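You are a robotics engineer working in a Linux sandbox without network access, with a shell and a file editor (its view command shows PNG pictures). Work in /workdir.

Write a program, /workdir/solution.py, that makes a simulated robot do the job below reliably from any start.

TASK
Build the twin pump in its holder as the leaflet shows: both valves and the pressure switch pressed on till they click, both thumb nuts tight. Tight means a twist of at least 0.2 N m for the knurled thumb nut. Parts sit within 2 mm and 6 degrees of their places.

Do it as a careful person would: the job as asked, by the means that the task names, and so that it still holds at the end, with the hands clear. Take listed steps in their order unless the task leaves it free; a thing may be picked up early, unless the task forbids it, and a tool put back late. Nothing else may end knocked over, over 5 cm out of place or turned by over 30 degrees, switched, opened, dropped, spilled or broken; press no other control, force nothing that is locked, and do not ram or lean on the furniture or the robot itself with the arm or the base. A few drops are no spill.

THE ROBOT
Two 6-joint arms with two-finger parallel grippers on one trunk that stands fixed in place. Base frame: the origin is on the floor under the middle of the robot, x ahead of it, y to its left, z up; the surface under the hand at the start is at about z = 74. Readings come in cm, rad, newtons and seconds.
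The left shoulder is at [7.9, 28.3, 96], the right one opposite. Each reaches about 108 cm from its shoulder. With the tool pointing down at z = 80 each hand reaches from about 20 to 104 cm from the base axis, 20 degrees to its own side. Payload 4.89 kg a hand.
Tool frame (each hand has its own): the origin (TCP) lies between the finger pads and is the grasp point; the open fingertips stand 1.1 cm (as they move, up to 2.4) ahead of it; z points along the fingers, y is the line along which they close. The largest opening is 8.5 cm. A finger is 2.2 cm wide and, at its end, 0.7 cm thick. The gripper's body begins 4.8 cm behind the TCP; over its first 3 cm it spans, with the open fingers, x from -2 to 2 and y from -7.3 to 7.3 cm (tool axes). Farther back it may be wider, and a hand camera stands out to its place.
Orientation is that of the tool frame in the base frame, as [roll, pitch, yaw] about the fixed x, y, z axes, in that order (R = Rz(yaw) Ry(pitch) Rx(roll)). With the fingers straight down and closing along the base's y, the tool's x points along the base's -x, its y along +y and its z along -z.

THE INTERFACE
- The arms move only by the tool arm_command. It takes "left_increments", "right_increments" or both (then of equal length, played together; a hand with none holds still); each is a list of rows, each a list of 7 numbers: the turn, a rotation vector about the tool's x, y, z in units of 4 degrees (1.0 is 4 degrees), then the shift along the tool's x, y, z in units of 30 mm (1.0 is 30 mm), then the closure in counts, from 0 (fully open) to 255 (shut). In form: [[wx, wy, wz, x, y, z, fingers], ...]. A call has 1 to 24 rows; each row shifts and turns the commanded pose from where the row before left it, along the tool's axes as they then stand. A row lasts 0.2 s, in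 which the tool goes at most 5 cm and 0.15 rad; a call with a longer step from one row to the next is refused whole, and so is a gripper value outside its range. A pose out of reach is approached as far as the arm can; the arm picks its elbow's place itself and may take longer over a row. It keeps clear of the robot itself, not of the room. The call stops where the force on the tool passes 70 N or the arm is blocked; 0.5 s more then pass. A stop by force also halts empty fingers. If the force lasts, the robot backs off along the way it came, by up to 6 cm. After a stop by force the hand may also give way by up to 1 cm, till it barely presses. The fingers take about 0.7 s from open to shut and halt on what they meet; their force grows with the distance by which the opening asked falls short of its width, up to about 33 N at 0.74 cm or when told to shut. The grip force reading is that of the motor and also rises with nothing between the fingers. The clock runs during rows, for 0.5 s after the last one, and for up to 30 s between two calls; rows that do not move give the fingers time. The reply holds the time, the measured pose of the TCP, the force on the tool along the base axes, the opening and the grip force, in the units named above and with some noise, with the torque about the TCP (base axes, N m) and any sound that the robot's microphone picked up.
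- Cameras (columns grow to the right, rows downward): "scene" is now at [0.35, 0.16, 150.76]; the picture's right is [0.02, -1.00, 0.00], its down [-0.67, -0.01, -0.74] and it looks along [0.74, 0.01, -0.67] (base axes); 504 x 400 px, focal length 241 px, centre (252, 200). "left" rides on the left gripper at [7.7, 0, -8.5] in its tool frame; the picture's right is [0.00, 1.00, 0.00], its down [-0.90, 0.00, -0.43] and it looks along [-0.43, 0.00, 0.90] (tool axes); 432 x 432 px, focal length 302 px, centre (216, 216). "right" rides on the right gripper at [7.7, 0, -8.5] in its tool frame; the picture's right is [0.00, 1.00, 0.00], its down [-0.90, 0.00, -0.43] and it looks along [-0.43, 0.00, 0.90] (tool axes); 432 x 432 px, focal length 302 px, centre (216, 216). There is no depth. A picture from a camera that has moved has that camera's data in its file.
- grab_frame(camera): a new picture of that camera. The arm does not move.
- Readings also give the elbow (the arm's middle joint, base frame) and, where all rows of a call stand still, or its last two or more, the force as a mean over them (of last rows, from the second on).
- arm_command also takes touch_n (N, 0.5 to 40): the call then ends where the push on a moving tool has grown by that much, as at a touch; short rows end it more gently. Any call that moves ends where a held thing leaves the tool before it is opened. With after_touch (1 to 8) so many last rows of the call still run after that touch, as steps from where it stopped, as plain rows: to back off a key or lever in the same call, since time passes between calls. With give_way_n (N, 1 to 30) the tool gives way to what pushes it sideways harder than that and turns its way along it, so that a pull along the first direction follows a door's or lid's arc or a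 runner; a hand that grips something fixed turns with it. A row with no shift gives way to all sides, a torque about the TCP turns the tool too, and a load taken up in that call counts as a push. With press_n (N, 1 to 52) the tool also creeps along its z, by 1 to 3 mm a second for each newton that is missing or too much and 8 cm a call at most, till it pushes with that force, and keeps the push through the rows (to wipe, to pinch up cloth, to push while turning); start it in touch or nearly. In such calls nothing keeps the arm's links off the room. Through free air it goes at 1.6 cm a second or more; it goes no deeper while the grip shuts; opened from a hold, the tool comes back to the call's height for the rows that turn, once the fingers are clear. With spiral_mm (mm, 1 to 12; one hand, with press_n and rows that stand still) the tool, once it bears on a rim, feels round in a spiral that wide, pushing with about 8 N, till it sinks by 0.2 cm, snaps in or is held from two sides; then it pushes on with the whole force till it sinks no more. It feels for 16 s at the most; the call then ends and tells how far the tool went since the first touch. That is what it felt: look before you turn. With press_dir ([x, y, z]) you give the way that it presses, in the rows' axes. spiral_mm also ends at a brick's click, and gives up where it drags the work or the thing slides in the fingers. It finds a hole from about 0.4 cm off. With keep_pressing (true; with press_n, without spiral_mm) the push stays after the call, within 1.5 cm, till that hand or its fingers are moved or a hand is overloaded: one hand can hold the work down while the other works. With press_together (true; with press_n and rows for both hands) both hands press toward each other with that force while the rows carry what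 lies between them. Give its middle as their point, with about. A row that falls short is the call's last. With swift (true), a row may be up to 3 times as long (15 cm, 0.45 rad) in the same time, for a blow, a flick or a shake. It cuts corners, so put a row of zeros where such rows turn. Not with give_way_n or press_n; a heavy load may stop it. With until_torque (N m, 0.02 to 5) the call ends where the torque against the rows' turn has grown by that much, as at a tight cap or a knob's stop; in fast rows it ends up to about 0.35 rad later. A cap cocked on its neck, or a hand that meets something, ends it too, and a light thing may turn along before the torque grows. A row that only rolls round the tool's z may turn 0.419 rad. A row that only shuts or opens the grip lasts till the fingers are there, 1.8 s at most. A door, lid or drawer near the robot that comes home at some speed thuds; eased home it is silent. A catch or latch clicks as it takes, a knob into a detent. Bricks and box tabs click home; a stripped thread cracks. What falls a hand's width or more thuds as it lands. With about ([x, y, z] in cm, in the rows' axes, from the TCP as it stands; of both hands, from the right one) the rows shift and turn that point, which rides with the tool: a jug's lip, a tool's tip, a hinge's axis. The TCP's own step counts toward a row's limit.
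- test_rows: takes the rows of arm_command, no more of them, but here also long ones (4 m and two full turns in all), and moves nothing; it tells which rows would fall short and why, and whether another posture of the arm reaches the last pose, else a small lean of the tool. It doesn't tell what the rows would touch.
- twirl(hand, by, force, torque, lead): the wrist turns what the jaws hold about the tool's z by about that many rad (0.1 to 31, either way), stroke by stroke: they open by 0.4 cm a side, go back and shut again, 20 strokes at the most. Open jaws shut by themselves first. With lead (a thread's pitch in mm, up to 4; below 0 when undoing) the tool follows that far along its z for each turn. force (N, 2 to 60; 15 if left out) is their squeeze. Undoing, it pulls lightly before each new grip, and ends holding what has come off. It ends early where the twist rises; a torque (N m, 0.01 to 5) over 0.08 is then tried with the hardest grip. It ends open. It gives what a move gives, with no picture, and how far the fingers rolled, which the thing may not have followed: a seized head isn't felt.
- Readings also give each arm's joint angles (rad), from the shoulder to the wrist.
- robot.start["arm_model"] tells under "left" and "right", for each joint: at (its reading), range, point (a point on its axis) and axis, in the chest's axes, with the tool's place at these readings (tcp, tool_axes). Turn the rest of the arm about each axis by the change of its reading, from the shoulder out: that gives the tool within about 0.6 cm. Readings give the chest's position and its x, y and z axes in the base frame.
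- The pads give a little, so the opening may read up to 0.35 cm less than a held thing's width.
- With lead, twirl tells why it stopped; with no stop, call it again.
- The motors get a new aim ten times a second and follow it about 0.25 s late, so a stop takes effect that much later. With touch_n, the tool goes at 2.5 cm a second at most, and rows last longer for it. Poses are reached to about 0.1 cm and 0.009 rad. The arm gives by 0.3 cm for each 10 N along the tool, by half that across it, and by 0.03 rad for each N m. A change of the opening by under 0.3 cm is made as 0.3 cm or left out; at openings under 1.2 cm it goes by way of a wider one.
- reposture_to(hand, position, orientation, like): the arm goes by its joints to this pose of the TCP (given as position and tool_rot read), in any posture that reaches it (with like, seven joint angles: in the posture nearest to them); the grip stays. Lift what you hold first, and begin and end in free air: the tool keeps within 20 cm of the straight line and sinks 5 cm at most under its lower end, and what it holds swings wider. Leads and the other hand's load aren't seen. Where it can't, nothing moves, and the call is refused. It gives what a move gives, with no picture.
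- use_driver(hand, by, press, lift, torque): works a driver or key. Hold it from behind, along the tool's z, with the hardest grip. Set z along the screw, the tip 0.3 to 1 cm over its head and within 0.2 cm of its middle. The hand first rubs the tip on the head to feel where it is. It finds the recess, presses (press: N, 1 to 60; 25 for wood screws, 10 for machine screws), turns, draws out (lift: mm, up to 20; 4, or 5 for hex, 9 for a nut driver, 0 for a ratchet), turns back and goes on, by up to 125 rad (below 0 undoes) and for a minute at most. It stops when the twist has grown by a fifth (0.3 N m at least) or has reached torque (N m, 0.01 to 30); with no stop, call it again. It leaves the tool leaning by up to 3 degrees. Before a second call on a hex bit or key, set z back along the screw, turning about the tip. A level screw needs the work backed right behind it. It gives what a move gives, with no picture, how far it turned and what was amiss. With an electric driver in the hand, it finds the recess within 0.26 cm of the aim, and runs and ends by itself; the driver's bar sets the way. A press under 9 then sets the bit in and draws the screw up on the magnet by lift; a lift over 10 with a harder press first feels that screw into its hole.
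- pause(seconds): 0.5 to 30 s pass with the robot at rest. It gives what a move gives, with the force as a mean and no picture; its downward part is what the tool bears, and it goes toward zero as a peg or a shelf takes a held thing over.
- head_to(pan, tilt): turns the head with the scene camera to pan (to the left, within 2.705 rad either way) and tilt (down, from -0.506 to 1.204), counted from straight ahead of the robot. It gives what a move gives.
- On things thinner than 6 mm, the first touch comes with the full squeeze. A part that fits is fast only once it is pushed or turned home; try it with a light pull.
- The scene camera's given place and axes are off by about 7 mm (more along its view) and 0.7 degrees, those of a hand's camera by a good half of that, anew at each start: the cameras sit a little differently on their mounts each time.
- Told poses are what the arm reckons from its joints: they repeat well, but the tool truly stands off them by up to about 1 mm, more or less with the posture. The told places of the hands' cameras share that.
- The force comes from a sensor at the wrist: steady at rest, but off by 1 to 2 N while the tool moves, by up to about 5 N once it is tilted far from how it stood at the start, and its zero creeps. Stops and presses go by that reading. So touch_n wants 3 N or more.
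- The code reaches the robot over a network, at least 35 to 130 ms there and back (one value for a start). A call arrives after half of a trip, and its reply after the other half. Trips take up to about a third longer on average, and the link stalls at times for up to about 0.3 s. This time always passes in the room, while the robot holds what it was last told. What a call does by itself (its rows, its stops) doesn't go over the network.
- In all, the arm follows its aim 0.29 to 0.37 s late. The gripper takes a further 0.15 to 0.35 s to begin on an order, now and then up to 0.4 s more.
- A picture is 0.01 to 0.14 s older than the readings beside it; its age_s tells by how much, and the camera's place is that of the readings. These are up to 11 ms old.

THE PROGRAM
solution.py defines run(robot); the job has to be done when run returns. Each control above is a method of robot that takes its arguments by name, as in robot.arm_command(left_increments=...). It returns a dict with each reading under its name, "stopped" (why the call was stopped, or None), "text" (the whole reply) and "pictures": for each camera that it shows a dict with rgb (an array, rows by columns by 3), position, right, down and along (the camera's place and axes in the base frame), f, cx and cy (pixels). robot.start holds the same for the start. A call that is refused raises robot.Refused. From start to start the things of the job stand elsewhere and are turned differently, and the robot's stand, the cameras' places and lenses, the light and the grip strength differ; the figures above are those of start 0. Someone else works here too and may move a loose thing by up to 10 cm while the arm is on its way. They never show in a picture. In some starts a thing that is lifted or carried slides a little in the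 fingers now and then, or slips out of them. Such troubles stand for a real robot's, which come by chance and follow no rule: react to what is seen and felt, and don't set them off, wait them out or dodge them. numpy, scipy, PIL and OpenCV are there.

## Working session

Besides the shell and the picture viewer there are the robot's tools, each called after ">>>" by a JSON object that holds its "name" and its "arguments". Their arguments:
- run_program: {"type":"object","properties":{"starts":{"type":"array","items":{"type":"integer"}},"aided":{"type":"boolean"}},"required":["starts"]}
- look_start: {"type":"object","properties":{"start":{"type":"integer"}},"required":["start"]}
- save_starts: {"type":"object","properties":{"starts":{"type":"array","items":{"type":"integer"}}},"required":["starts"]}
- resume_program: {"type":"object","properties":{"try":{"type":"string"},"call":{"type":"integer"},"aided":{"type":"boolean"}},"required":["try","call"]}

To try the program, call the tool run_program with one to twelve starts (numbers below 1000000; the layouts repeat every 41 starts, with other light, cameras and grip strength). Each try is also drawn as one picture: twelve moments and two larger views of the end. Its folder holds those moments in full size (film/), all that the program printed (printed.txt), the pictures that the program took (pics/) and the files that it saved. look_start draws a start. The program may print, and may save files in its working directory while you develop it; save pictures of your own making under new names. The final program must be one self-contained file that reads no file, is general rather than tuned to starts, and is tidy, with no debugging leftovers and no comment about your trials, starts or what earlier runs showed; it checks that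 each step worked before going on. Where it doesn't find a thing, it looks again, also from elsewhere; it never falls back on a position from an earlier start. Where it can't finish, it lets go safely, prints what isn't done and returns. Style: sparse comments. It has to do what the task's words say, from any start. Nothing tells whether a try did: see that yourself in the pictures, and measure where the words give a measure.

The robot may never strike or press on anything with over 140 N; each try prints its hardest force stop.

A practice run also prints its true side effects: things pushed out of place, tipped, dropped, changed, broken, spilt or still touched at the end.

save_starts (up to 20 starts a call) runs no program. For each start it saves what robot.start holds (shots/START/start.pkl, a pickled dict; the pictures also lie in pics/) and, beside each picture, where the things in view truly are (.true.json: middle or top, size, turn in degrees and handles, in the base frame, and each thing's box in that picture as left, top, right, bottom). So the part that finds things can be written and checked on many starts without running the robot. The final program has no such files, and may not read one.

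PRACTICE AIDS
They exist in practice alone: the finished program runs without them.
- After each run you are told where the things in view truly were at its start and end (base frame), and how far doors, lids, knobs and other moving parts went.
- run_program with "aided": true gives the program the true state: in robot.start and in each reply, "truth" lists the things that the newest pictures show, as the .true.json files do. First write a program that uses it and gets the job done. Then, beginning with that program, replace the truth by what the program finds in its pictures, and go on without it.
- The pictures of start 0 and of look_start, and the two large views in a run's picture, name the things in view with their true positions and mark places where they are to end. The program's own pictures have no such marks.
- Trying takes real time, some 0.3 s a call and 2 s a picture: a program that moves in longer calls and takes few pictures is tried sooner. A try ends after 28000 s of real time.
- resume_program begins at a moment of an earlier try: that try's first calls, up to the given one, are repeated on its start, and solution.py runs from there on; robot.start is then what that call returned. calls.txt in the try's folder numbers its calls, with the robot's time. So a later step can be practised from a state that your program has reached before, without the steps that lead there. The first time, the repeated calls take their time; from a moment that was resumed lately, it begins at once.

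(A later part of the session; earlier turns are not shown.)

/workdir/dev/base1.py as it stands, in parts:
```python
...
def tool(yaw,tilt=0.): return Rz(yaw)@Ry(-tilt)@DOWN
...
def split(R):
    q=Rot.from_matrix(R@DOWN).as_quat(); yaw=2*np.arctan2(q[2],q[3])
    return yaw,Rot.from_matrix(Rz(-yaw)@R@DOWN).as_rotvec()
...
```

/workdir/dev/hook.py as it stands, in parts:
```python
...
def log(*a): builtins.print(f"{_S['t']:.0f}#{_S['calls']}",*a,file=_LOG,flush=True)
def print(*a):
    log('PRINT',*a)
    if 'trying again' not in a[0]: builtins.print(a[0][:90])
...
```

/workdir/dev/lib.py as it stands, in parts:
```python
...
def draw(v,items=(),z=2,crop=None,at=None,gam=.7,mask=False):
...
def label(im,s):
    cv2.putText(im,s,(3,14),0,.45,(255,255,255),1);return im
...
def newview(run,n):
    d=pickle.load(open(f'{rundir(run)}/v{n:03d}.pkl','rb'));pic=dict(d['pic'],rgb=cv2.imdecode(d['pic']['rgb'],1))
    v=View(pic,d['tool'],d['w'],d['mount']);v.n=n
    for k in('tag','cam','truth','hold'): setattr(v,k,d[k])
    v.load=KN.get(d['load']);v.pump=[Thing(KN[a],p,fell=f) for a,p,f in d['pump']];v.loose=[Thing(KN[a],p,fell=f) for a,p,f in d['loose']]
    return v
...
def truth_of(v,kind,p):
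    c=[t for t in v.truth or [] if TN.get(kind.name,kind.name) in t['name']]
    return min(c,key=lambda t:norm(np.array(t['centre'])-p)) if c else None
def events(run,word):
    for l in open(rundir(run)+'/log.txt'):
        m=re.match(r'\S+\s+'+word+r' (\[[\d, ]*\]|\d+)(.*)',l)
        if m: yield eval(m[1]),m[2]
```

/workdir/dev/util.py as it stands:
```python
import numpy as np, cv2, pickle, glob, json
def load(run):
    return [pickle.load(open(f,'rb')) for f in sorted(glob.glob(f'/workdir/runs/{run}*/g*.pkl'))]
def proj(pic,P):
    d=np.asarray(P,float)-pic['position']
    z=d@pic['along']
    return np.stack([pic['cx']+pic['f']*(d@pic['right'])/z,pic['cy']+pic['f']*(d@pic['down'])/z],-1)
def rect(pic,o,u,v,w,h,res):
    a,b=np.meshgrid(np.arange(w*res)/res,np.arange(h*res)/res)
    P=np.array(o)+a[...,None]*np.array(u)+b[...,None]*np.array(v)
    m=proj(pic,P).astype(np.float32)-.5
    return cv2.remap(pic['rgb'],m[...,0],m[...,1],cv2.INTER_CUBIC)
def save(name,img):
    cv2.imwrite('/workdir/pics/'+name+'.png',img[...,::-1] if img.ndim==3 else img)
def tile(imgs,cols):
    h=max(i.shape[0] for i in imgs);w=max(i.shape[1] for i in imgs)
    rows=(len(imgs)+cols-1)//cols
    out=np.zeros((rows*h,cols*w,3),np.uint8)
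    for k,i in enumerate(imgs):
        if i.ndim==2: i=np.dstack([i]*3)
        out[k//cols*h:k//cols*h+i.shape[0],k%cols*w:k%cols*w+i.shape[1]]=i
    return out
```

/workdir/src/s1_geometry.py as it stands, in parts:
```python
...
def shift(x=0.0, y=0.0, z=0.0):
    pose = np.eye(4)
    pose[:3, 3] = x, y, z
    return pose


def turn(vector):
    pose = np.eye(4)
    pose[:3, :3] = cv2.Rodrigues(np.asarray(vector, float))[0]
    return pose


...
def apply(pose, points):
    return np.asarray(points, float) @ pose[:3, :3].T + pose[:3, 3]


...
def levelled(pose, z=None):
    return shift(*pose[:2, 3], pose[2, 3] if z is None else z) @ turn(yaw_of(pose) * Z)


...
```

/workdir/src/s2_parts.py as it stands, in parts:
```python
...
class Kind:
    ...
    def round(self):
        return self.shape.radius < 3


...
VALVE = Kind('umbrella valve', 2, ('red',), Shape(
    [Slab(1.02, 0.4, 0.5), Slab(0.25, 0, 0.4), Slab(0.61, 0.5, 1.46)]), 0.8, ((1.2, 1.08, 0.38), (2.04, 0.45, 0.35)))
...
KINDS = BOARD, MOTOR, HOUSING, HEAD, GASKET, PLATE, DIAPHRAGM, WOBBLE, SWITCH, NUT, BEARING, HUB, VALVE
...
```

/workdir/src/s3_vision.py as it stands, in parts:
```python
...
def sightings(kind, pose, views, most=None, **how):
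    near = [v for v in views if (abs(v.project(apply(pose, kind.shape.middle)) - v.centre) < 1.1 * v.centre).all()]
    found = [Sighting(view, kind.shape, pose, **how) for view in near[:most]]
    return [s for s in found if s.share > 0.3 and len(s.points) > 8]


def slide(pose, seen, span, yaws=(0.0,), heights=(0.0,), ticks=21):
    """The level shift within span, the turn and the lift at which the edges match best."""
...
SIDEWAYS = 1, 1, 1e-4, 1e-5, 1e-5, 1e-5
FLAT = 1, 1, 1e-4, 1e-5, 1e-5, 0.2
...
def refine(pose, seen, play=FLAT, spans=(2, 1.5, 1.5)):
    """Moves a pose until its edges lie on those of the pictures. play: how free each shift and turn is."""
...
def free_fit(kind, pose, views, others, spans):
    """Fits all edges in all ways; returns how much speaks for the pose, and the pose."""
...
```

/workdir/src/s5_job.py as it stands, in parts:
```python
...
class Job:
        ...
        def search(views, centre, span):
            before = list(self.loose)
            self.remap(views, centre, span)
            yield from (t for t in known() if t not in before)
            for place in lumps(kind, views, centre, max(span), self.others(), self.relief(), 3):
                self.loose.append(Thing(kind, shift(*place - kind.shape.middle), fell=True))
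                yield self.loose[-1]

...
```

```bash
cd /workdir/dev && cat > t12.py <<'E'
from lib import *
# height bias per arm of things on the table, from the two close views
for d in sorted(glob.glob('/workdir/runs/02[01]*')):
    run=d.split('/')[-1];E={'left':[],'right':[]};M={}
    for ns,rest in events(run,'seen'):
        k=next((k for k in sorted(KINDS,key=lambda k:-len(k.name)) if rest.strip().startswith(k.name)),None)
        m=re.search(r'\[(.*?)\] y(\S+) t(\S+) s(\S+) TRUE (\[.*?\]) (\S+) y(\S+) t(\S+)',rest)
        if not m or float(m[3])>0 or float(m[8])>0 or k is VALVE: continue
        V=[newview(run,n) for n in ns]
        if len({v.cam for v in V})>1: continue
        pose=shift(*np.array(m[1].split(),float))@turn(radians(float(m[2]))*Z)
        oth=[t for t in V[0].pump+V[0].loose if norm(t.pose[:3,3]-pose[:3,3])>1 or t.kind is not k]
        p=free_fit(k,pose,V,oth,(2,1.5,1.5))[1]
        f=apply(p,k.face*Z)-k.face*Z
        E[V[0].cam].append([*(f[:2]-eval(m[5])),f[2]-float(m[6])]);M[V[0].cam]=V[0].mount,V[0].f
    for c in E:
        if E[c]: e=np.array(E[c]);print(run,c,len(e),np.median(e,0).round(2),e.std(0).round(2),M[c][0][:3,3].round(2),round(M[c][1],1))
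E
python t12.py
```

```text
020_start1 left 10 [ 0.05  0.03 -0.01] [0.02 0.06 0.06] [-0.03  0.01  0.13] 302.3
020_start1 right 11 [-0.02 -0.01  0.08] [0.04 0.03 0.04] [ 0.05 -0.26 -0.11] 302.3
020_start2 left 13 [-0.08  0.03  0.04] [0.04 0.02 0.06] [-0.12 -0.45  0.32] 302.3
020_start2 right 4 [-0.   -0.08  0.02] [0.04 0.02 0.03] [-0.19  0.18  0.55] 302.3
020_start4 left 22 [ 0.04 -0.02  0.06] [0.02 0.03 0.05] [0.34 0.13 0.76] 302.3
020_start4 right 5 [-0.04 -0.04  0.05] [0.01 0.04 0.02] [ 0.09  0.06 -0.75] 302.3
021_start0 left 23 [-0.03 -0.02  0.07] [0.04 0.04 0.09] [-0.28  0.27  0.18] 302.3
021_start0 right 15 [ 0.01 -0.05  0.06] [0.03 0.02 0.04] [ 0.33  0.28 -0.15] 302.3
021_start18 left 25 [-0.01 -0.05  0.04] [0.05 0.04 0.08] [ 0.04  0.21 -0.24] 302.3
021_start18 right 22 [ 0.   -0.02  0.11] [0.03 0.04 0.04] [-0.35 -0.11 -0.98] 302.3
021_start3 left 32 [-0.   -0.01  0.1 ] [0.03 0.04 0.08] [-0.09  0.5  -0.04] 302.3
021_start3 right 7 [ 0.06 -0.06  0.05] [0.02 0.02 0.06] [-0.03  0.17  0.28] 302.3
021_start5 left 25 [0.08 0.06 0.16] [0.03 0.04 0.08] [ 0.31  0.24 -0.72] 302.3
021_start5 right 14 [ 0.01 -0.02  0.  ] [0.03 0.04 0.02] [ 0.26 -0.    0.19] 302.3
021_start6 left 14 [-0.02  0.05  0.09] [0.04 0.06 0.14] [-0.14  0.39  0.29] 302.3
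021_start6 right 26 [ 0.12 -0.03  0.08] [0.03 0.04 0.06] [0.1  0.1  0.12] 302.3
021_start8 left 33 [ 0.01 -0.01  0.06] [0.03 0.04 0.06] [-0.01  0.14  0.09] 302.3
021_start8 right 6 [0.01 0.06 0.03] [0.04 0.03 0.04] [-0.02  0.45 -0.37] 302.3
021_start9 left 6 [0.02 0.03 0.18] [0.03 0.03 0.08] [0.03 0.26 0.15] 302.3
021_start9 right 34 [-0.03 -0.02  0.05] [0.04 0.04 0.06] [-0.18  0.09  0.24] 302.3
```

```bash
cd /workdir/dev && cat > t13.py <<'E'
from lib import *
# error of the believed in-hand place (tool frame): old chain vs two-view only
A=[];B=[];K=[]
for d in sorted(glob.glob('/workdir/runs/021*')):
    run=d.split('/')[-1]
    if run.endswith('7'): continue
    off=[];last=None
    for l in open(d+'/log.txt'):
        w=l.split()
        if w[1]=='calibrated': p=np.array(re.search(r'\[(.*?)\]',l)[1].split(),float);off.append(np.append(p[:2]-[round((p[0]-4.5)/5)*5+4.5,round(p[1]/5)*5],0))
        if w[1]=='seen':
            m=re.search(r'seen (\[.*?\]).*?\[(.*?)\] y(\S+) t(\S+) s',l);last=m and (eval(m[1]),shift(*np.array(m[2].split(),float))@turn(radians(float(m[3]))*Z),float(m[4]))
        if w[1]=='held' and last and last[2]==0:
            O={'right':off[0],'left':off[1]};n=int(w[2]);v=newview(run,n);k=v.load
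            t=truth_of(v,k,last[1][:3,3])
            if not t: continue
            o=np.mean([O[newview(run,i).cam] for i in last[0]],0)
            tr=np.array([*t['centre'][:2],t['foot_top_z'][0]])+O[v.cam]
            true=apply(inv(v.tool),tr)
            new=apply(inv(v.tool),last[1][:3,3]-o+O[v.cam]);new[1]=(inv(v.tool)@last[1])[1,2]*-k.grips[0][1]
            A.append(v.hold[:3,3]-true);B.append(new-true);K.append(k.name)
A,B,K=map(np.array,(A,B,K))
print(len(A),'old',A.mean(0),A.std(0),'new',B.mean(0),B.std(0))
for k in set(K): print(f'{k:16}',(K==k).sum(),'old',A[K==k].mean(0).round(2),A[K==k].std(0).round(2),'new',B[K==k].mean(0).round(2),B[K==k].std(0).round(2))
E
python t13.py
```

```text
153 old [-0.042  0.013 -0.018] [0.057 0.045 0.085] new [-0.008  0.013 -0.017] [0.058 0.045 0.074]
umbrella valve   18 old [-0.06  0.02 -0.07] [0.06 0.04 0.2 ] new [-0.04  0.02 -0.07] [0.07 0.04 0.16]
wobble plate     16 old [ 0.01  0.   -0.  ] [0.04 0.04 0.02] new [ 0.03  0.   -0.  ] [0.04 0.04 0.02]
motor unit       9 old [-0. -0. -0.] [0.03 0.04 0.  ] new [-0.01 -0.   -0.  ] [0.03 0.04 0.  ]
thumb nut        17 old [-0.07 -0.    0.01] [0.05 0.04 0.03] new [-0.   -0.    0.01] [0.06 0.04 0.02]
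drive hub        15 old [-0.01 -0.   -0.06] [0.06 0.04 0.1 ] new [ 0.02 -0.   -0.06] [0.05 0.04 0.1 ]
pressure switch  7 old [-0.06  0.05 -0.  ] [0.02 0.06 0.  ] new [-0.    0.05 -0.  ] [0.03 0.06 0.  ]
pump head        7 old [-0.06  0.02  0.  ] [0.02 0.05 0.  ] new [ 0.    0.02 -0.  ] [0.04 0.05 0.  ]
valve plate      19 old [-0.07  0.04  0.01] [0.05 0.04 0.05] new [-0.04  0.04  0.01] [0.05 0.04 0.05]
diaphragm        17 old [-0.05  0.02  0.  ] [0.03 0.04 0.  ] new [-0.04  0.02 -0.  ] [0.04 0.04 0.  ]
bearing          15 old [-0.04  0.   -0.03] [0.05 0.04 0.07] new [ 0.01  0.   -0.03] [0.04 0.04 0.07]
drive housing    7 old [-0.04 -0.02 -0.  ] [0.07 0.04 0.  ] new [ 0.   -0.02 -0.  ] [0.09 0.04 0.  ]
gasket           6 old [-0.01  0.04 -0.05] [0.07 0.06 0.02] new [ 0.03  0.04 -0.05] [0.07 0.06 0.02]
```

```bash
cd /workdir/dev && cat > t13.py <<'E'
from lib import *
R=[];K=[];RU=[]
for d in sorted(glob.glob('/workdir/runs/021*')):
    run=d.split('/')[-1]
    if run.endswith('7'): continue
    off=[];last=None;hov=[n for n,_ in events(run,'hover')]
    for l in open(d+'/log.txt'):
        w=l.split()
        if w[1]=='calibrated': p=np.array(re.search(r'\[(.*?)\]',l)[1].split(),float);off.append(np.append(p[:2]-[round((p[0]-4.5)/5)*5+4.5,round(p[1]/5)*5],0))
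        if w[1]=='seen':
            m=re.search(r'seen (\[.*?\]).*?\[(.*?)\] y(\S+) t(\S+) s',l);last=m and (eval(m[1]),shift(*np.array(m[2].split(),float))@turn(radians(float(m[3]))*Z),float(m[4]))
        if w[1]=='held' and last and last[2]==0 and int(w[2])+1 in hov:
            O={'right':off[0],'left':off[1]};n=int(w[2]);pre,v,h=(newview(run,n+i) for i in(-1,0,1));k=v.load
            t=truth_of(h,k,(h.tool@v.hold)[:3,3])
            if not t or t['tilt']>2: continue
            V=[newview(run,i) for i in last[0]]
            for x in V+[pre,v,h]: x.told=shift(*-O[x.cam])@x.told;x.tool=shift(*-O[x.cam])@x.tool
            oth=[x for x in pre.pump+pre.loose if norm(x.pose[:3,3]-last[1][:3,3])>1 or x.kind is not k]
            p=free_fit(k,last[1],V,oth,(2,1.5,1.5))[1];c=k.face*Z
            a=levelled(p@shift(*c))@shift(*-c)
            a0=levelled(p@shift(*k.shape.middle))@shift(*-k.shape.middle)
            S=sightings(k,a,V,others=oth);UP=(1,1,1,1e-5,1e-5,1e-5 if k.round else .2)
            a2=refine(a,S,UP)
            s1=sightings(k,a,[pre],others=oth)
            if not s1: continue
            b=refine(slide(a2,s1,.2),s1,SIDEWAYS if k.round else FLAT)
            j=refine(a2,S+s1,UP)
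            true=apply(inv(h.tool),t['centre'])
            R.append([(apply(inv(v.tool)@q,k.shape.middle)-true)[0] for q in(v.tool@v.hold,a0,a,a2,b,j,(a2+b)/2)]+[-true[1]]);K.append(k.name);RU.append(run+v.cam)
R,K,RU=map(np.array,(R,K,RU));pickle.dump((R,K,RU),open('/tmp/t13.pkl','wb'))
ok=abs(R[:,3])<.25
print(ok.sum(),len(R),'old middle face upright single joint mean | y');print(R[ok].mean(0),R[ok].std(0))
for k in set(K): print(f'{k:16}',(K==k).sum(),R[ok&(K==k)].mean(0).round(2),R[ok&(K==k)].std(0).round(2))
for k in sorted(set(RU)): print(f'{k:18}',(RU==k).sum(),R[ok&(RU==k)].mean(0).round(2),R[ok&(RU==k)].std(0).round(2))
E
python t13.py
```

```text
132 132 old middle face upright single joint mean | y
[-0.043 -0.005 -0.008 -0.01  -0.019 -0.015 -0.014 -0.   ] [0.066 0.062 0.063 0.064 0.066 0.065 0.063 0.044]
thumb nut        14 [-0.07  0.   -0.02 -0.02 -0.01 -0.02 -0.02 -0.02] [0.04 0.05 0.05 0.05 0.05 0.05 0.05 0.05]
bearing          14 [-0.05  0.   -0.    0.    0.01  0.    0.01 -0.02] [0.05 0.04 0.04 0.04 0.05 0.04 0.04 0.03]
diaphragm        15 [-0.04 -0.03 -0.02 -0.03 -0.04 -0.04 -0.04  0.01] [0.03 0.04 0.04 0.05 0.04 0.05 0.04 0.04]
gasket           6 [0.01 0.05 0.05 0.05 0.01 0.04 0.03 0.05] [0.09 0.1  0.1  0.1  0.09 0.1  0.09 0.06]
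motor unit       7 [ 0.01  0.01  0.01  0.   -0.02  0.   -0.01  0.01] [0.04 0.05 0.05 0.05 0.04 0.05 0.04 0.04]
pressure switch  7 [-0.1  -0.04 -0.03 -0.04 -0.06 -0.05 -0.05  0.02] [0.06 0.06 0.06 0.06 0.06 0.06 0.06 0.04]
wobble plate     15 [0.01 0.03 0.03 0.03 0.03 0.03 0.03 0.  ] [0.06 0.06 0.05 0.06 0.05 0.06 0.05 0.05]
valve plate      14 [-0.06 -0.02 -0.03 -0.03 -0.07 -0.05 -0.05  0.01] [0.05 0.06 0.07 0.07 0.05 0.08 0.06 0.03]
drive housing    7 [-0.02  0.02  0.01  0.02 -0.02  0.01  0.   -0.01] [0.09 0.1  0.09 0.1  0.09 0.1  0.09 0.05]
pump head        7 [-0.09 -0.02 -0.02 -0.03 -0.09 -0.04 -0.06 -0.  ] [0.04 0.03 0.03 0.03 0.05 0.03 0.04 0.04]
drive hub        14 [-0.03 -0.01 -0.01 -0.01  0.02 -0.    0.01 -0.02] [0.06 0.06 0.06 0.06 0.05 0.05 0.05 0.04]
umbrella valve   12 [-0.08 -0.04 -0.04 -0.04 -0.03 -0.04 -0.04  0.01] [0.07 0.06 0.06 0.06 0.07 0.06 0.06 0.02]
021_start0left     11 [-0.02  0.01  0.    0.01  0.    0.    0.   -0.01] [0.04 0.03 0.03 0.03 0.04 0.03 0.03 0.02]
021_start0right    8 [-0.08 -0.02 -0.03 -0.03 -0.05 -0.04 -0.04  0.03] [0.11 0.1  0.1  0.1  0.08 0.09 0.09 0.05]
021_start18left    12 [-0.04 -0.02 -0.02 -0.02 -0.02 -0.03 -0.02  0.02] [0.04 0.03 0.04 0.04 0.05 0.04 0.04 0.03]
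021_start18right   8 [-0.05  0.01  0.01  0.01 -0.    0.    0.   -0.05] [0.05 0.04 0.04 0.04 0.05 0.04 0.04 0.03]
021_start3left     14 [0.   0.05 0.04 0.04 0.03 0.04 0.04 0.01] [0.04 0.04 0.05 0.05 0.05 0.05 0.05 0.03]
021_start3right    3 [-0.04  0.02  0.02  0.02 -0.    0.01  0.01  0.06] [0.07 0.06 0.05 0.06 0.09 0.05 0.07 0.01]
021_start5left     10 [-0.06 -0.02 -0.02 -0.02 -0.01 -0.02 -0.02 -0.06] [0.06 0.04 0.03 0.03 0.04 0.03 0.03 0.03]
021_start5right    9 [-0.06 -0.04 -0.04 -0.04 -0.06 -0.05 -0.05  0.  ] [0.05 0.05 0.05 0.05 0.05 0.05 0.05 0.03]
021_start6left     6 [-0.02  0.    0.   -0.    0.   -0.01  0.    0.04] [0.07 0.09 0.09 0.09 0.09 0.1  0.09 0.04]
021_start6right    13 [-0.07 -0.02 -0.03 -0.03 -0.04 -0.03 -0.03  0.05] [0.08 0.07 0.07 0.06 0.07 0.07 0.06 0.03]
021_start8left     16 [-0.03 -0.   -0.01 -0.01 -0.   -0.01 -0.   -0.01] [0.05 0.05 0.06 0.06 0.05 0.07 0.05 0.03]
021_start8right    3 [0.01 0.09 0.08 0.08 0.01 0.07 0.05 0.01] [0.1  0.08 0.08 0.08 0.1  0.08 0.09 0.02]
021_start9left     5 [ 0.    0.01  0.01  0.01  0.02  0.01  0.02 -0.02] [0.03 0.05 0.05 0.05 0.03 0.05 0.04 0.02]
021_start9right    14 [-0.1  -0.05 -0.05 -0.06 -0.09 -0.07 -0.07 -0.01] [0.04 0.04 0.05 0.04 0.04 0.03 0.04 0.04]
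```

```bash
cd /workdir && for s in 0 3 6 8 9 18; do echo "--- $s"; dev/lg 021_start$s 150 | awk '/ == /{k=$0; shown=0} /STUCK|SPIRAL/{if(!shown){print k; shown=1}; if(prev ~ /hover/ && !/STUCK/) print prev; print} /lower ok/{if(shown)print} {prev=$0}' | cut -d' ' -f2- | sed 's/SLID.*world/S/; s/ world//; s/ y-\?[0-9.]* / /g' | head -28; done
```

```text
--- 0
== bearing 2.8
SPIRAL 8 [69.62 2.66 84.98] [-0.1 -0.11 -0.47] [-0.4 -0.1 -0.3]
lower STUCK [-0.06 -0.1 0.32] F [-0.4 -0.1 -0.3]
SPIRAL 8 [69.45 2.77 84.92] [-0.27 -0.1 -0.51] [-0.1 -0.1 -0.3]
lower STUCK [-0.25 -0.01 0.33] F [-0.1 -0.1 -0.3]
SPIRAL 8 [69.58 2.7 85.13] [-0.08 0.03 -0.08] [-0.1 -0.1 -0.6]
lower STUCK [-0.06 -0.07 0.7] F [-0.1 -0.1 -0.6]
SPIRAL 8 [69.7 2.6 84.72] [-0.09 -0.19 -0.48] [-2.1 0.2 -1.1]
lower ok [0.02 -0.15 0.29] F [-2.1 0.2 -1.1]
--- 3
== bearing 2.8
SPIRAL 8 [69.22 -2.38 85.58] [-0.48 -0.07 0.33] [2. 0. -1.3]
lower STUCK [-0.48 -0.16 0.85] F [2. 0. -1.3]
SPIRAL 8 [69.5 -2.21 84.91] [-0.26 -0.06 -0.49] [0.6 1.3 -0.8]
lower ok [-0.21 0.02 0.18] F [0.6 1.3 -0.8]
== diaphragm -2.8
SPIRAL 8 [69.57 -8.26 86.93] [0.02 -0.37 -0.29] [-0.5 4.6 -3.7]
lower STUCK [0.1 -0.24 0.55] F [-0.5 4.6 -3.7]
SPIRAL 8 [69.72 -7.94 87.13] [0.2 -0.14 -0.26] [0. 0.5 -0.9]
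lower STUCK [0.15 -0. 0.61] F [0. 0.5 -0.9]
lower ok [0.01 -0.09 0.26] F [0.4 0.7 -1.1]
== umbrella valve 2.8
hover 168 [69.66 -2.28 85.57] t0.2 TRUE [69.8, -2.3] 85.3 t3
SPIRAL 8 [69.67 -2.37 88.67] [-0.13 -0.09 -0.02] [-1. 1.8 0.7]
lower STUCK [-0.16 -0.05 0.35] F [-1. 1.8 0.7]
hover 170 [69.67 -2.19 85.74] t0.5 TRUE [69.8, -2.2] 85.5 t2
SPIRAL 8 [69.57 -2.35 88.62] [-0.24 -0.13 -0.24] [0.8 1.1 -0.1]
lower STUCK [-0.27 -0.01 0.3] F [0.8 1.1 -0.1]
hover 172 [69.75 -2.45 85.77] t0.3 TRUE [69.8, -2.5] 85.6 t2
SPIRAL 8 [69.66 -1.72 88.67] [-0.22 0.72 -0.22] [-0.2 -5. 1.4]
lower STUCK [-0.19 0.56 0.35] F [-0.2 -5. 1.4]
hover 174 [69.76 -2.26 85.61] t0.3 TRUE [69.9, -2.3] 85.4 t2
SPIRAL 8 [69.55 -2.09 88.62] [-0.35 0.19 -0.11] [2.1 0.4 1.9]
lower STUCK [-0.27 0.23 0.3] F [2.1 0.4 1.9]
hover 176 [69.57 -2.33 85.74] t0.1 TRUE [69.7, -2.4] 85.6 t1
SPIRAL 8 [69.48 -1.93 88.64] [-0.21 0.4 -0.22] [1.3 -2.2 0.9]
lower STUCK [-0.36 0.39 0.32] F [1.3 -2.2 0.9]
lower ok [0.03 0.02 0.15] F [0. 0.3 0.1]
--- 6
== wobble plate -2.8
SPIRAL 8 [69.18 -12.59 85.24] [-0.21 0.32 -0.05] [1.5 0.7 -0.7]
lower STUCK [-0.17 0.3 0.36] F [1.5 0.7 -0.7]
lower ok [0.06 0.11 -0.07] F [-0.1 0.2 0.2]
lower ok [0.06 -0.03 0.05] F [-0.2 0.4 -0.5]
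== umbrella valve 2.8
hover 225 S [69.38 -7.35 85.67] t0.3 TRUE [69.3, -7.4] 85.5 t4
SPIRAL 8 [69.63 -6.91 88.59] [0.21 0.33 -0.26] [0.2 -0.3 0.3]
lower ok [0.11 0.26 0.21] F [0.2 -0.3 0.3]
--- 8
== drive hub 2.8
SPIRAL 8 [69.54 2.68 84.03] [-0.08 0.02 -1.03] [0.4 -0.4 -0.1]
lower ok [-0.07 -0.03 0.11] F [0.4 -0.4 -0.1]
== diaphragm -2.8
hover 131 [69.49 -2.99 84.17] t0.1 TRUE [69.6, -3.0] 83.8 t9
SPIRAL 8 [69.52 -2.91 86.59] [-0.04 0.11 -0.57] [1.7 0. 2.7]
lower ok [-0.01 0.16 -0.05] F [1.7 0. 2.7]
== valve plate -2.8
hover 158 [69.48 -2.62 84.86] t0.3 TRUE [69.4, -2.8] 85.0 t180
SPIRAL 8 [69.43 -2.66 87.5] [0.02 0.06 -0.28] [0.6 0. 0.4]
lower STUCK [-0.03 0.1 0.64] F [0.6 0. 0.4]
hover 160 [69.48 -2.78 84.83] t0.2 TRUE [69.4, -3.0] 85.0 t180
SPIRAL 8 [69.11 -2.86 87.4] [-0.32 0. -0.09] [1.1 -1. 0.7]
lower STUCK [-0.38 -0.14 0.7] F [1.1 -1. 0.7]
hover 162 [69.49 -2.53 84.91] t0.3 TRUE [69.5, -2.7] 85.0 t180
SPIRAL 8 [69.24 -2.43 87.38] [-0.25 0.13 -0.03] [0.2 -0.2 -1.]
lower STUCK [-0.26 0.29 0.68] F [0.2 -0.2 -1.]
hover 164 [69.38 -2.69 84.84] t0.3 TRUE [69.4, -2.9] 85.0 t180
SPIRAL 8 [69.6 -2.56 87.19] [0.22 0.16 -0.15] [0.3 -0.1 -1.5]
lower STUCK [0.13 0.12 0.66] F [0.3 -0.1 -1.5]
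hover 166 [69.64 -2.66 84.8] t0.1 TRUE [69.6, -2.9] 85.0 t180
SPIRAL 8 [69.74 -2.85 86.99] [0.11 -0.17 -0.14] [0.6 0.2 0.7]
lower STUCK [0.26 -0.17 0.62] F [0.6 0.2 0.7]
lower ok [0.02 0. -0.03] F [0.1 -0.1 0.4]
== pressure switch 0
SPIRAL 8 [69.55 -0.12 91.] [0.01 -0.04 -0.26] [-0.2 0.2 -0.2]
lower ok [-0.05 -0.11 0.36] F [-0.2 0.2 -0.2]
--- 9
== motor unit 0
lower STUCK [0.02 -0.02 3.08] F [0.1 -0.9 -3.8]
lower ok [0.01 -0.11 0.01] F [0.7 -0.1 -3.]
== drive hub -2.8
SPIRAL 8 [69.36 -17.8 84.32] [-0.16 0.1 -0.88] [1.9 -0.4 -0.3]
lower STUCK [-0.14 0.16 0.51] F [1.9 -0.4 -0.3]
lower ok [-0.05 0.14 0.2] F [0.3 0.4 1.6]
== diaphragm 2.8
SPIRAL 8 [69.39 -12.04 86.91] [-0.15 0.35 -0.32] [2.1 -3.2 -2.9]
lower ok [-0.18 0.4 0.04] F [2.1 -3.2 -2.9]
--- 18
== motor unit 0
lower STUCK [0.08 0.07 3.1] F [0.2 1.6 -4.7]
lower ok [0.05 0.15 0.03] F [0.2 0.6 -2.1]
== diaphragm 2.8
hover 149 S [74.53 -2.35 84.55] t0.7 TRUE [74.4, -2.4] 83.7 t10
SPIRAL 8 [74.53 -2.28 86.63] [0.12 0.22 -0.61] [-0.1 -0.1 -0.1]
lower STUCK [0.15 0.26 0.46] F [-0.1 -0.1 -0.1]
hover 151 S [74.49 -2.21 84.42] t0.6 TRUE [74.4, -2.2] 83.8 t0
SPIRAL 8 [74.23 -2.56 86.62] [-0.16 -0.21 0.01] [5.5 4.9 1.8]
lower STUCK [-0.14 0.01 0.64] F [5.5 4.9 1.8]
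hover 153 [74.54 -2.44 84.38] t0.3 TRUE [74.4, -2.4] 83.8 t0
SPIRAL 8 [74.62 -2.53 86.61] [0.17 0.06 0.04] [-0.2 0.1 -0.5]
lower STUCK [-0.09 0.02 0.65] F [-0.2 0.1 -0.5]
SPIRAL 8 [74.61 -2.58 86.83] [-0.28 -0.03 -0.57] [0.2 -0.1 -1.1]
lower STUCK [-0.1 0.01 0.43] F [0.2 -0.1 -1.1]
SPIRAL 8 [74.61 -2.22 86.74] [0.05 0.38 0.15] [-0.7 -4.3 -2.9]
lower STUCK [-0.1 0.3 0.79] F [-0.7 -4.3 -2.9]
hover 165 S [74.52 -2.24 84.15] t0.2 TRUE [74.3, -2.2] 83.9 t8
SPIRAL 8 [74.41 -2.17 86.6] [0.05 0.13 -0.66] [-0.1 -3. 0.8]
lower ok [0.09 0.16 0.15] F [-0.1 -3. 0.8]
== diaphragm -2.8
hover 175 S [74.48 -7.75 84.5] t0.5 TRUE [74.3, -7.8] 83.8 t8
SPIRAL 8 [74.14 -7.86 86.61] [-0.23 -0.06 -0.45] [4.7 -1.8 1.5]
lower ok [-0.09 -0.03 0.01] F [4.7 -1.8 1.5]
```

```bash
cd /workdir && for s in 0 3 5 6 8 9 18; do echo "--- $s"; dev/lg 021_start$s 400 | awk '/ == /{k=$3 $4} /SPIRAL/{p=(prev ~ / ! /)?prev:"(none)"; getline n; print k, p, "|", $0, "|", n} {prev=$0}' | sed 's/[0-9]*#[0-9]* //g; s/SLID.*world/S/; s/ y-\?[0-9.]* / /g; s/! [a-z]* //; s/it sank and bears again, or is held from two sides/SANK/; s/l\[[^]]*\]//; s/SPIRAL 8 \[[^]]*\]//; s/hover.*TRUE/TRUE/' | cut -c1-230; done; head -c 1500 runs/021_start3/texts.txt
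```

```text
--- 0
bearing2.8 SANK [69.62 2.64 84.65]  2.4 [-2.27 0.69 7.36] |  [-0.1 -0.11 -0.47] [-0.4 -0.1 -0.3] | TRUE [69.6, 2.7] 82.5 t1
bearing2.8 SANK [69.48 2.76 84.62]  2.4 [-0.9 -0.06 7.07] |  [-0.27 -0.1 -0.51] [-0.1 -0.1 -0.3] | TRUE [69.5, 2.8] 82.4 t1
bearing2.8 SANK [69.55 2.65 84.67]  2.4 [-0.08 -0.21 7.66] |  [-0.08 0.03 -0.08] [-0.1 -0.1 -0.6] | TRUE [69.6, 2.8] 82.9 t0
bearing2.8 SANK [69.66 2.58 84.42]  2.4 [-1.58 0.41 7.48] |  [-0.09 -0.19 -0.48] [-2.1 0.2 -1.1] | TRUE [69.7, 2.7] 82.4 t1
--- 3
bearing2.8 SANK [69.19 -2.37 85.18]  2.4 [-1.77 0.55 7.02] |  [-0.48 -0.07 0.33] [2. 0. -1.3] | TRUE [69.2, -2.3] 83.1 t1
bearing2.8 SANK [69.54 -2.22 84.63]  2.4 [-0.43 0.83 6.07] |  [-0.26 -0.06 -0.49] [0.6 1.3 -0.8] | TRUE [69.5, -2.1] 82.4 t1
diaphragm-2.8 SANK [69.54 -8.33 86.86]  1.33 [-0.68 0.53 6.93] |  [0.02 -0.37 -0.29] [-0.5 4.6 -3.7] | TRUE [69.5, -8.1] 83.7 t4
diaphragm-2.8 SANK [69.68 -7.92 86.83]  1.33 [-0.37 -0.22 6.15] |  [0.2 -0.14 -0.26] [0. 0.5 -0.9] | TRUE [69.6, -7.8] 84.1 t1
umbrellavalve (none) |  [-0.13 -0.09 -0.02] [-1. 1.8 0.7] | TRUE [69.6, -2.4] 85.3 t1
umbrellavalve (none) |  [-0.24 -0.13 -0.24] [0.8 1.1 -0.1] | TRUE [69.5, -2.4] 85.3 t1
umbrellavalve (none) |  [-0.22 0.72 -0.22] [-0.2 -5. 1.4] | TRUE [69.6, -1.8] 85.4 t2
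umbrellavalve (none) |  [-0.35 0.19 -0.11] [2.1 0.4 1.9] | TRUE [69.5, -2.2] 85.3 t1
umbrellavalve (none) |  [-0.21 0.4 -0.22] [1.3 -2.2 0.9] | TRUE [69.4, -2.0] 85.3 t1
--- 5
drivehub SANK [69.73 -2.15 83.85]  1.85 [-0.29 1.34 7.08] |  [0.22 0.11 -1.11] [-1.5 0.1 -0.9] | TRUE [69.7, -2.2] 81.6 t2
diaphragm-2.8 SANK [69.39 -7.67 86.64]  1.32 [0.13 0.76 7.38] |  [-0.19 0.32 -0.26] [0.2 -0.3 -0.7] | TRUE [69.4, -7.7] 84.1 t0
diaphragm-2.8 SANK [69.33 -7.98 86.64]  1.32 [-0.06 -0.62 6.75] |  [-0.17 0.2 -0.56] [0.1 -0.3 -1.2] | TRUE [69.3, -8.0] 84.1 t0
pressureswitch SANK [69.64 -5.06 90.48]  2.77 [-0.77 0.54 6.53] |  [-0.04 0.02 -0.25] [0.3 0.1 0.] | TRUE [69.6, -5.0] 87.7 t0
pressureswitch SANK [69.6 -5.02 90.52]  2.77 [-0.5 -0.53 6.12] |  [-0.03 -0.08 -0.26] [0.2 0.5 -0.1] | TRUE [69.5, -4.9] 87.6 t4
--- 6
wobbleplate SANK [69.15 -12.57 84.83]  3.6 [1.09 2.42 7.32] |  [-0.21 0.32 -0.05] [1.5 0.7 -0.7] | TRUE [69.2, -12.7] 82.6 t1
umbrellavalve (none) |  [0.21 0.33 -0.26] [0.2 -0.3 0.3] | TRUE [69.6, -7.1] 85.3 t1
--- 8
drivehub SANK [69.55 2.67 83.83]  1.85 [-2.39 -0.11 5.26] |  [-0.08 0.02 -1.03] [0.4 -0.4 -0.1] | TRUE [69.6, 2.8] 81.4 t0
diaphragm-2.8 (none) |  [-0.04 0.11 -0.57] [1.7 0. 2.7] | TRUE [69.5, -2.8] 83.8 t0
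valveplate (none) |  [0.02 0.06 -0.28] [0.6 0. 0.4] | TRUE [69.4, -2.8] 85.0 t180
valveplate (none) |  [-0.32 0. -0.09] [1.1 -1. 0.7] | TRUE [69.1, -3.0] 85.0 t180
valveplate (none) |  [-0.25 0.13 -0.03] [0.2 -0.2 -1.] | TRUE [69.2, -2.6] 85.0 t180
valveplate (none) |  [0.22 0.16 -0.15] [0.3 -0.1 -1.5] | TRUE [69.6, -2.8] 85.0 t180
valveplate (none) |  [0.11 -0.17 -0.14] [0.6 0.2 0.7] | TRUE [69.8, -3.1] 85.0 t180
pressureswitch SANK [69.55 -0.12 90.69]  2.76 [-1.87 0.1 6.65] |  [0.01 -0.04 -0.26] [-0.2 0.2 -0.2] | TRUE [69.5, 0.0] 87.7 t0
--- 9
drivehub SANK [69.28 -17.81 84.07]  2.0 [0.13 2.03 6.62] |  [-0.16 0.1 -0.88] [1.9 -0.4 -0.3] | TRUE [69.3, -17.9] 81.5 t2
diaphragm2.8 SANK [69.41 -11.99 86.68]  1.32 [0.2 1.1 7.52] |  [-0.15 0.35 -0.32] [2.1 -3.2 -2.9] | TRUE [69.4, -12.1] 84.0 t2
--- 18
diaphragm2.8 (none) |  [0.12 0.22 -0.61] [-0.1 -0.1 -0.1] | TRUE [74.5, -2.1] 83.8 t0
diaphragm2.8 (none) |  [-0.16 -0.21 0.01] [5.5 4.9 1.8] | TRUE [74.2, -2.4] 83.8 t1
diaphragm2.8 (none) |  [0.17 0.06 0.04] [-0.2 0.1 -0.5] | TRUE [74.6, -2.4] 83.8 t1
diaphragm2.8 SANK [74.61 -2.59 86.59]  1.33 [-1.41 2.31 5.84] |  [-0.28 -0.03 -0.57] [0.2 -0.1 -1.1] | TRUE [74.6, -2.4] 84.0 t0
diaphragm2.8 SANK [74.58 -2.23 86.63]  1.33 [-0.75 0.82 7.05] |  [0.05 0.38 0.15] [-0.7 -4.3 -2.9] | TRUE [74.6, -2.1] 83.9 t1
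diaphragm2.8 (none) |  [0.05 0.13 -0.66] [-0.1 -3. 0.8] | TRUE [74.4, -2.1] 83.8 t0
diaphragm-2.8 (none) |  [-0.23 -0.06 -0.45] [4.7 -1.8 1.5] | TRUE [74.2, -7.8] 83.8 t0
1344.3 clock: 1344.3
left_position: [69.65, 1.81, 90.63]
left_tool_rot: [3.126, -0.003, 0.187]
left_wrist_force: [0.8, 0.7, -0.7]
left_mean force: [0.58, 0.52, -0.6]
left_torque: [-0.16, 0.11, 0.0]
left_grip_width: 3.88
left_gripper_force: 0.0
left_joint angles: [0.38, 0.693, 0.0, 1.244, 1.948, 1.559, -2.576]
left_elbow: [30.92, 31.29, 128.7]
right_position: [44.89, -44.84, 99.96]
right_tool_rot: [3.14, 0.007, -3.14]
right_wrist_force: [0.7, 0.7, -0.1]
right_mean force: [0.27, 0.57, -0.08]
right_torque: [-0.11, 0.1, -0.02]
right_grip_width: 8.52
right_gripper_force: 0.1
right_joint angles: [-0.428, -0.25, 0.0, 2.161, 1.916, 1.566, -0.429]
right_elbow: [-3.3, -37.01, 137.17]
chest position: [-0.01, -0.01, 96.01]
chest axes: [[1.0, 0.0, 0.0], [0.0, 1.0, 0.0], [0.0, 0.0, 1.0]]
head pan, tilt: [-0.127, 0.808]
fingers rolled: 17.104
strokes: 6
1409.0 clock: 1409.0
left_position: [69.65, 1.83, 90.41]
left_tool_rot: [3.127, 0.002, 0.19]
left_wrist_force: [1.0, 1.0, -0.3]
left_mean force: [0.78, 0.61, -0.58]
left_torque: [-0.17, 0.14, 0.01]
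left_grip_width: 3.88
left_gripper_force: 0.0
left_joint angles: [0.38, 0.696, 0.0, 1.241, 1.943, 1.559, -2.571]
left_elbow: [31.11, 31.21, 128.6]
right_position: [44.89, -44.83, 99.96]
right_tool_rot: [3.14, 0.007, -3.14]
right_wrist_force: [0.7, 0.7, 0.0]
right_mean force: [0.63, 0.73, -0.07]
right_torque: [-0.11, 0.1, -0.02]
right_grip_width: 8.52
right_gripper_force: 0.1
right_joint angles: [-0.428, -0.25, 0.0, 2.161, 1.916, 1.566, -0.429]
rig
```

```bash
cd /workdir/dev && cat t8.py; cat t9.py | head -30; cat util.py | head -30
```

```text
from lib import *
rng=np.random.default_rng(0);n=0
for run in sys.argv[1:]:
  G=np.load(rundir(run)+'/ground.npy')
  for ns,rest in events(run,'seen'):
    k=next(k for k in KINDS if rest.strip().startswith(k.name))
    if 'None' in rest or 'TRUE' not in rest: continue
    p=np.array(re.search(r'\[(.*?)\]',rest)[1].split(),float);V=[newview(run,n) for n in ns];t=truth_of(V[-1],k,p+k.shape.middle)
    T=shift(*t['centre'][:2],t['foot_top_z'][0])@turn(radians(t['yaw'])*Z)
    if t['tilt']>2 or norm((T[:3,3]-p)[:2])>1: continue
    oth=[x for x in V[0].pump+V[0].loose if not(x.kind is k and norm((x.pose-T)[:2,3])<2)]
    t0=time.time();r=recognise(Thing(k,shift(*rng.uniform(-.5,.5,3))@T@turn(rng.uniform(-.05,.05)*Z)),V,oth,Relief(oth,G));n+=1
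    if not r or norm((r.pose-T)[:3,3])>.2 or tilt_of(r.pose)>0.01 or r.score<.6: print(run,ns,k.name,r and ((r.pose-T)[:3,3],np.degrees(tilt_of(r.pose)).round(),round(r.score,2)),round(time.time()-t0,1))
print(n)
from lib import *
G={HUB:MOTOR,BEARING:HUB,WOBBLE:BEARING,DIAPHRAGM:HOUSING,PLATE:HOUSING,VALVE:PLATE,NUT:MOTOR,SWITCH:HEAD};ims=[]
for run in sys.argv[1:]:
  for n,_ in events(run,'hover'):
    b=newview(run,n);k=b.load
    if not k.round: continue
    V=[newview(run,n+1),newview(run,n+2)];th=max((t for t in V[0].loose if t.kind is k),key=lambda t:t.pose[2,3])
    if th.pose[2,3]<80: continue
    oth=[x for x in V[0].pump+V[0].loose if x is not th];seen=sightings(k,th.pose,V,whole=True,others=oth)
    P=refine(slide(th.pose,seen,.5,heights=np.arange(-.6,.61,.15)),seen,LOOSE,(2,1.5,1.5));c=apply(P,k.shape.middle)
    g=min((t for t in b.pump if t.kind is G[k]),key=lambda t:norm((t.middle-c)[:2]))
    loc=np.array([np.sign(apply(inv(g.pose),c)[0])*(0 if g.kind.round or k is SWITCH else STUD if k is NUT else SHAFT),0,min(g.kind.shape.top,c[2]-g.pose[2,3])])
    s=Sighting(b,g.kind.shape,g.pose,whole=True,others=[t for t in b.pump if t is not g]+[Thing(k,b.tool@b.hold)])
    keep=(norm((s.points-loc)[:,:2],axis=1)<{VALVE:2.5}.get(k,k.shape.radius+.5))&(s.points[:,2]>loc[2]-1.6);s.points,s.tangents=s.points[keep],s.tangents[keep]
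    Q=refine(slide(g.pose,[s],.3),[s],(1,1,1e-4,1e-5,1e-5,1e-5),(1.5,1.5));R=b.tool[:3,:3].T
    print(n,b.cam[0],k.name[:10].ljust(10),'side',np.sign((R@(c-b.tool[:3,3]))[1]),'prior',(R@(apply(g.pose,loc)-c))[:2].round(2),'new',(R@(apply(Q,loc)-c))[:2].round(2),keep.sum(),round(edge_score(Q,[s]),2))
    if k in(NUT,HUB,DIAPHRAGM): ims.append(label(draw(b,[apply(Q,s.points)],z=3 if k is not DIAPHRAGM else 2,crop=280,at=c),f'{n}'))
save('t',tile(ims,6))
import numpy as np, cv2, pickle, glob, json
def load(run):
    return [pickle.load(open(f,'rb')) for f in sorted(glob.glob(f'/workdir/runs/{run}*/g*.pkl'))]
def proj(pic,P):
    d=np.asarray(P,float)-pic['position']
    z=d@pic['along']
    return np.stack([pic['cx']+pic['f']*(d@pic['right'])/z,pic['cy']+pic['f']*(d@pic['down'])/z],-1)
def rect(pic,o,u,v,w,h,res):
    a,b=np.meshgrid(np.arange(w*res)/res,np.arange(h*res)/res)
    P=np.array(o)+a[...,None]*np.array(u)+b[...,None]*np.array(v)
    m=proj(pic,P).astype(np.float32)-.5
    return cv2.remap(pic['rgb'],m[...,0],m[...,1],cv2.INTER_CUBIC)
def save(name,img):
    cv2.imwrite('/workdir/pics/'+name+'.png',img[...,::-1] if img.ndim==3 else img)
def tile(imgs,cols):
    h=max(i.shape[0] for i in imgs);w=max(i.shape[1] for i in imgs)
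    rows=(len(imgs)+cols-1)//cols
    out=np.zeros((rows*h,cols*w,3),np.uint8)
    for k,i in enumerate(imgs):
        if i.ndim==2: i=np.dstack([i]*3)
        out[k//cols*h:k//cols*h+i.shape[0],k%cols*w:k%cols*w+i.shape[1]]=i
    return out
```

```bash
cd /workdir/dev && ./lg 021_start8 170 | awk '/== valve plate -2.8/{p=1} /== umbrella valve 2.8/{p=0} p' | grep -v 'hover\|SPIRAL\|STUCK' | cut -d' ' -f2-; python - <<'E'
from lib import *
ims=[]
for n in (142,143,144,145,147,148,152,153,154):
    v=newview('021_start8',n);t=[x for x in v.truth if 'valve plate' in x['name'] and x['centre'][2]<80]
    if t: ims.append(label(draw(v,[],z=3,crop=360,at=np.array(t[0]['centre'])),f"{n} {v.tag} t{t[0]['tilt']}"))
save('t',tile(ims,4))
E
```

```text
== valve plate -2.8
seen [143, 144] valve plate [78.12 -9.82 75.45] y-38.7 t177.9 s0.57 TRUE [78.1, -9.9] 74.0 y178 t0
grasp valve plate right c26.7 [78.25 -10.84 76.38] y95.9 l[0.9 -46.1] open6.2 CROOKED
held 146 [-0.06 0.02 1.43] up[42.5 0.1] y35.1 w 4.48
set down [62.03 -17.03 78.82] y123.6 l[0.1 55.]
seen [147, 148, 149] valve plate fell [63.81 -20.63 76.34] y32.2 t89.9 s0.54 TRUE [64.2, -21.3] 73.2 y-147 t90
grasp valve plate right c6.1 [64.82 -22.5 77.35] y-54.3 l[8.9 47.6] open6.2 CROOKED
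held 151 [0.64 -0.12 2.32] up[-38.5 1.6] y-0.9 w 4.51
set down [61.33 -18.5 78.63] y-30.5 l[1.8 -42.]
seen [152, 153] valve plate [64.14 -19.93 74.] y68.6 t0.0 s0.63 TRUE [64.1, -20.0] 74.0 y-104 t180
grasp valve plate right c1.0 [64.14 -19.93 76.81] y53.6 l[0. 0.] open6.2 square
held 155 [-0.05 0.07 2.84] up[0.1 -0.3] y-8.5 w 4.55
seat [69.5 -2.68 84.2] y89.1 t0.0 moved [0.05 0.16]
PRINT valve plate: it does not go in; trying again
set down [53.97 -1.93 79.22] y91.0 l[0.5 0.8]
seen [168, 169] valve plate [54. -2.23 75.06] y-139.5 t154.9 s0.55 TRUE [53.9, -2.2] 74.0 y-77 t180
grasp valve plate left c30.0 [54.05 -2.09 76.45] y-76.7 l[-3.1 -5.1] open6.2 CROOKED
held 171 [-0.22 -0.04 1.45] up[28.4 0.] y-26.7 w 4.58
set down [53.43 -5.45 79.12] y-100.2 l[0. 55.1]
seen [172, 173, 174] valve plate fell [54.68 -0.02 75.39] y80.4 t177.1 s0.53 
grasp valve plate left c26.1 [54.39 0.71 76.42] y-70.1 l[1.2 -45.3] open6.2 CROOKED
held 176 [0.14 0.04 1.35] up[42.5 0.] y42.1 w 4.48
set down [53.88 -3.6 78.57] y-91.5 l[0.1 54.9]
seen [177, 178, 179] valve plate fell [54.06 0.17 76.38] y-180.0 t90.7 s0.63 TRUE [54.1, 0.9] 73.1 y-180 t90
grasp valve plate left c5.7 [54.14 2.4 77.23] y92.5 l[6. 54.6] open6.2 CROOKED
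held 181 [0.59 0.16 2.44] up[-33.6 -0.6] y12.4 w 4.51
set down [53.01 -2.46 78.87] y64.8 l[-0.8 -36.1]
seen [182, 183] valve plate [54.38 0.08 74.] y152.6 t0.0 s0.61 TRUE [54.4, 0.1] 74.0 y94 t0
grasp valve plate left c1.1 [54.38 0.08 76.81] y-72.4 l[0. 0.] open6.2 square
held 185 [0.02 0.03 2.85] up[0. 0.2] y-44.9 w 4.48
seat [69.6 -2.96 84.2] y89.1 t0.0 moved [0.1 -0.28]
lower ok [0.02 0. -0.03] F [0.1 -0.1 0.4]
seen [188, 189] valve plate [69.62 -2.91 84.22] y83.9 t0.0 s0.76 TRUE [69.6, -2.9] 84.2 y76 t0
SEATED [-0. -0.01 0.02] y-5.2 t0.0
```

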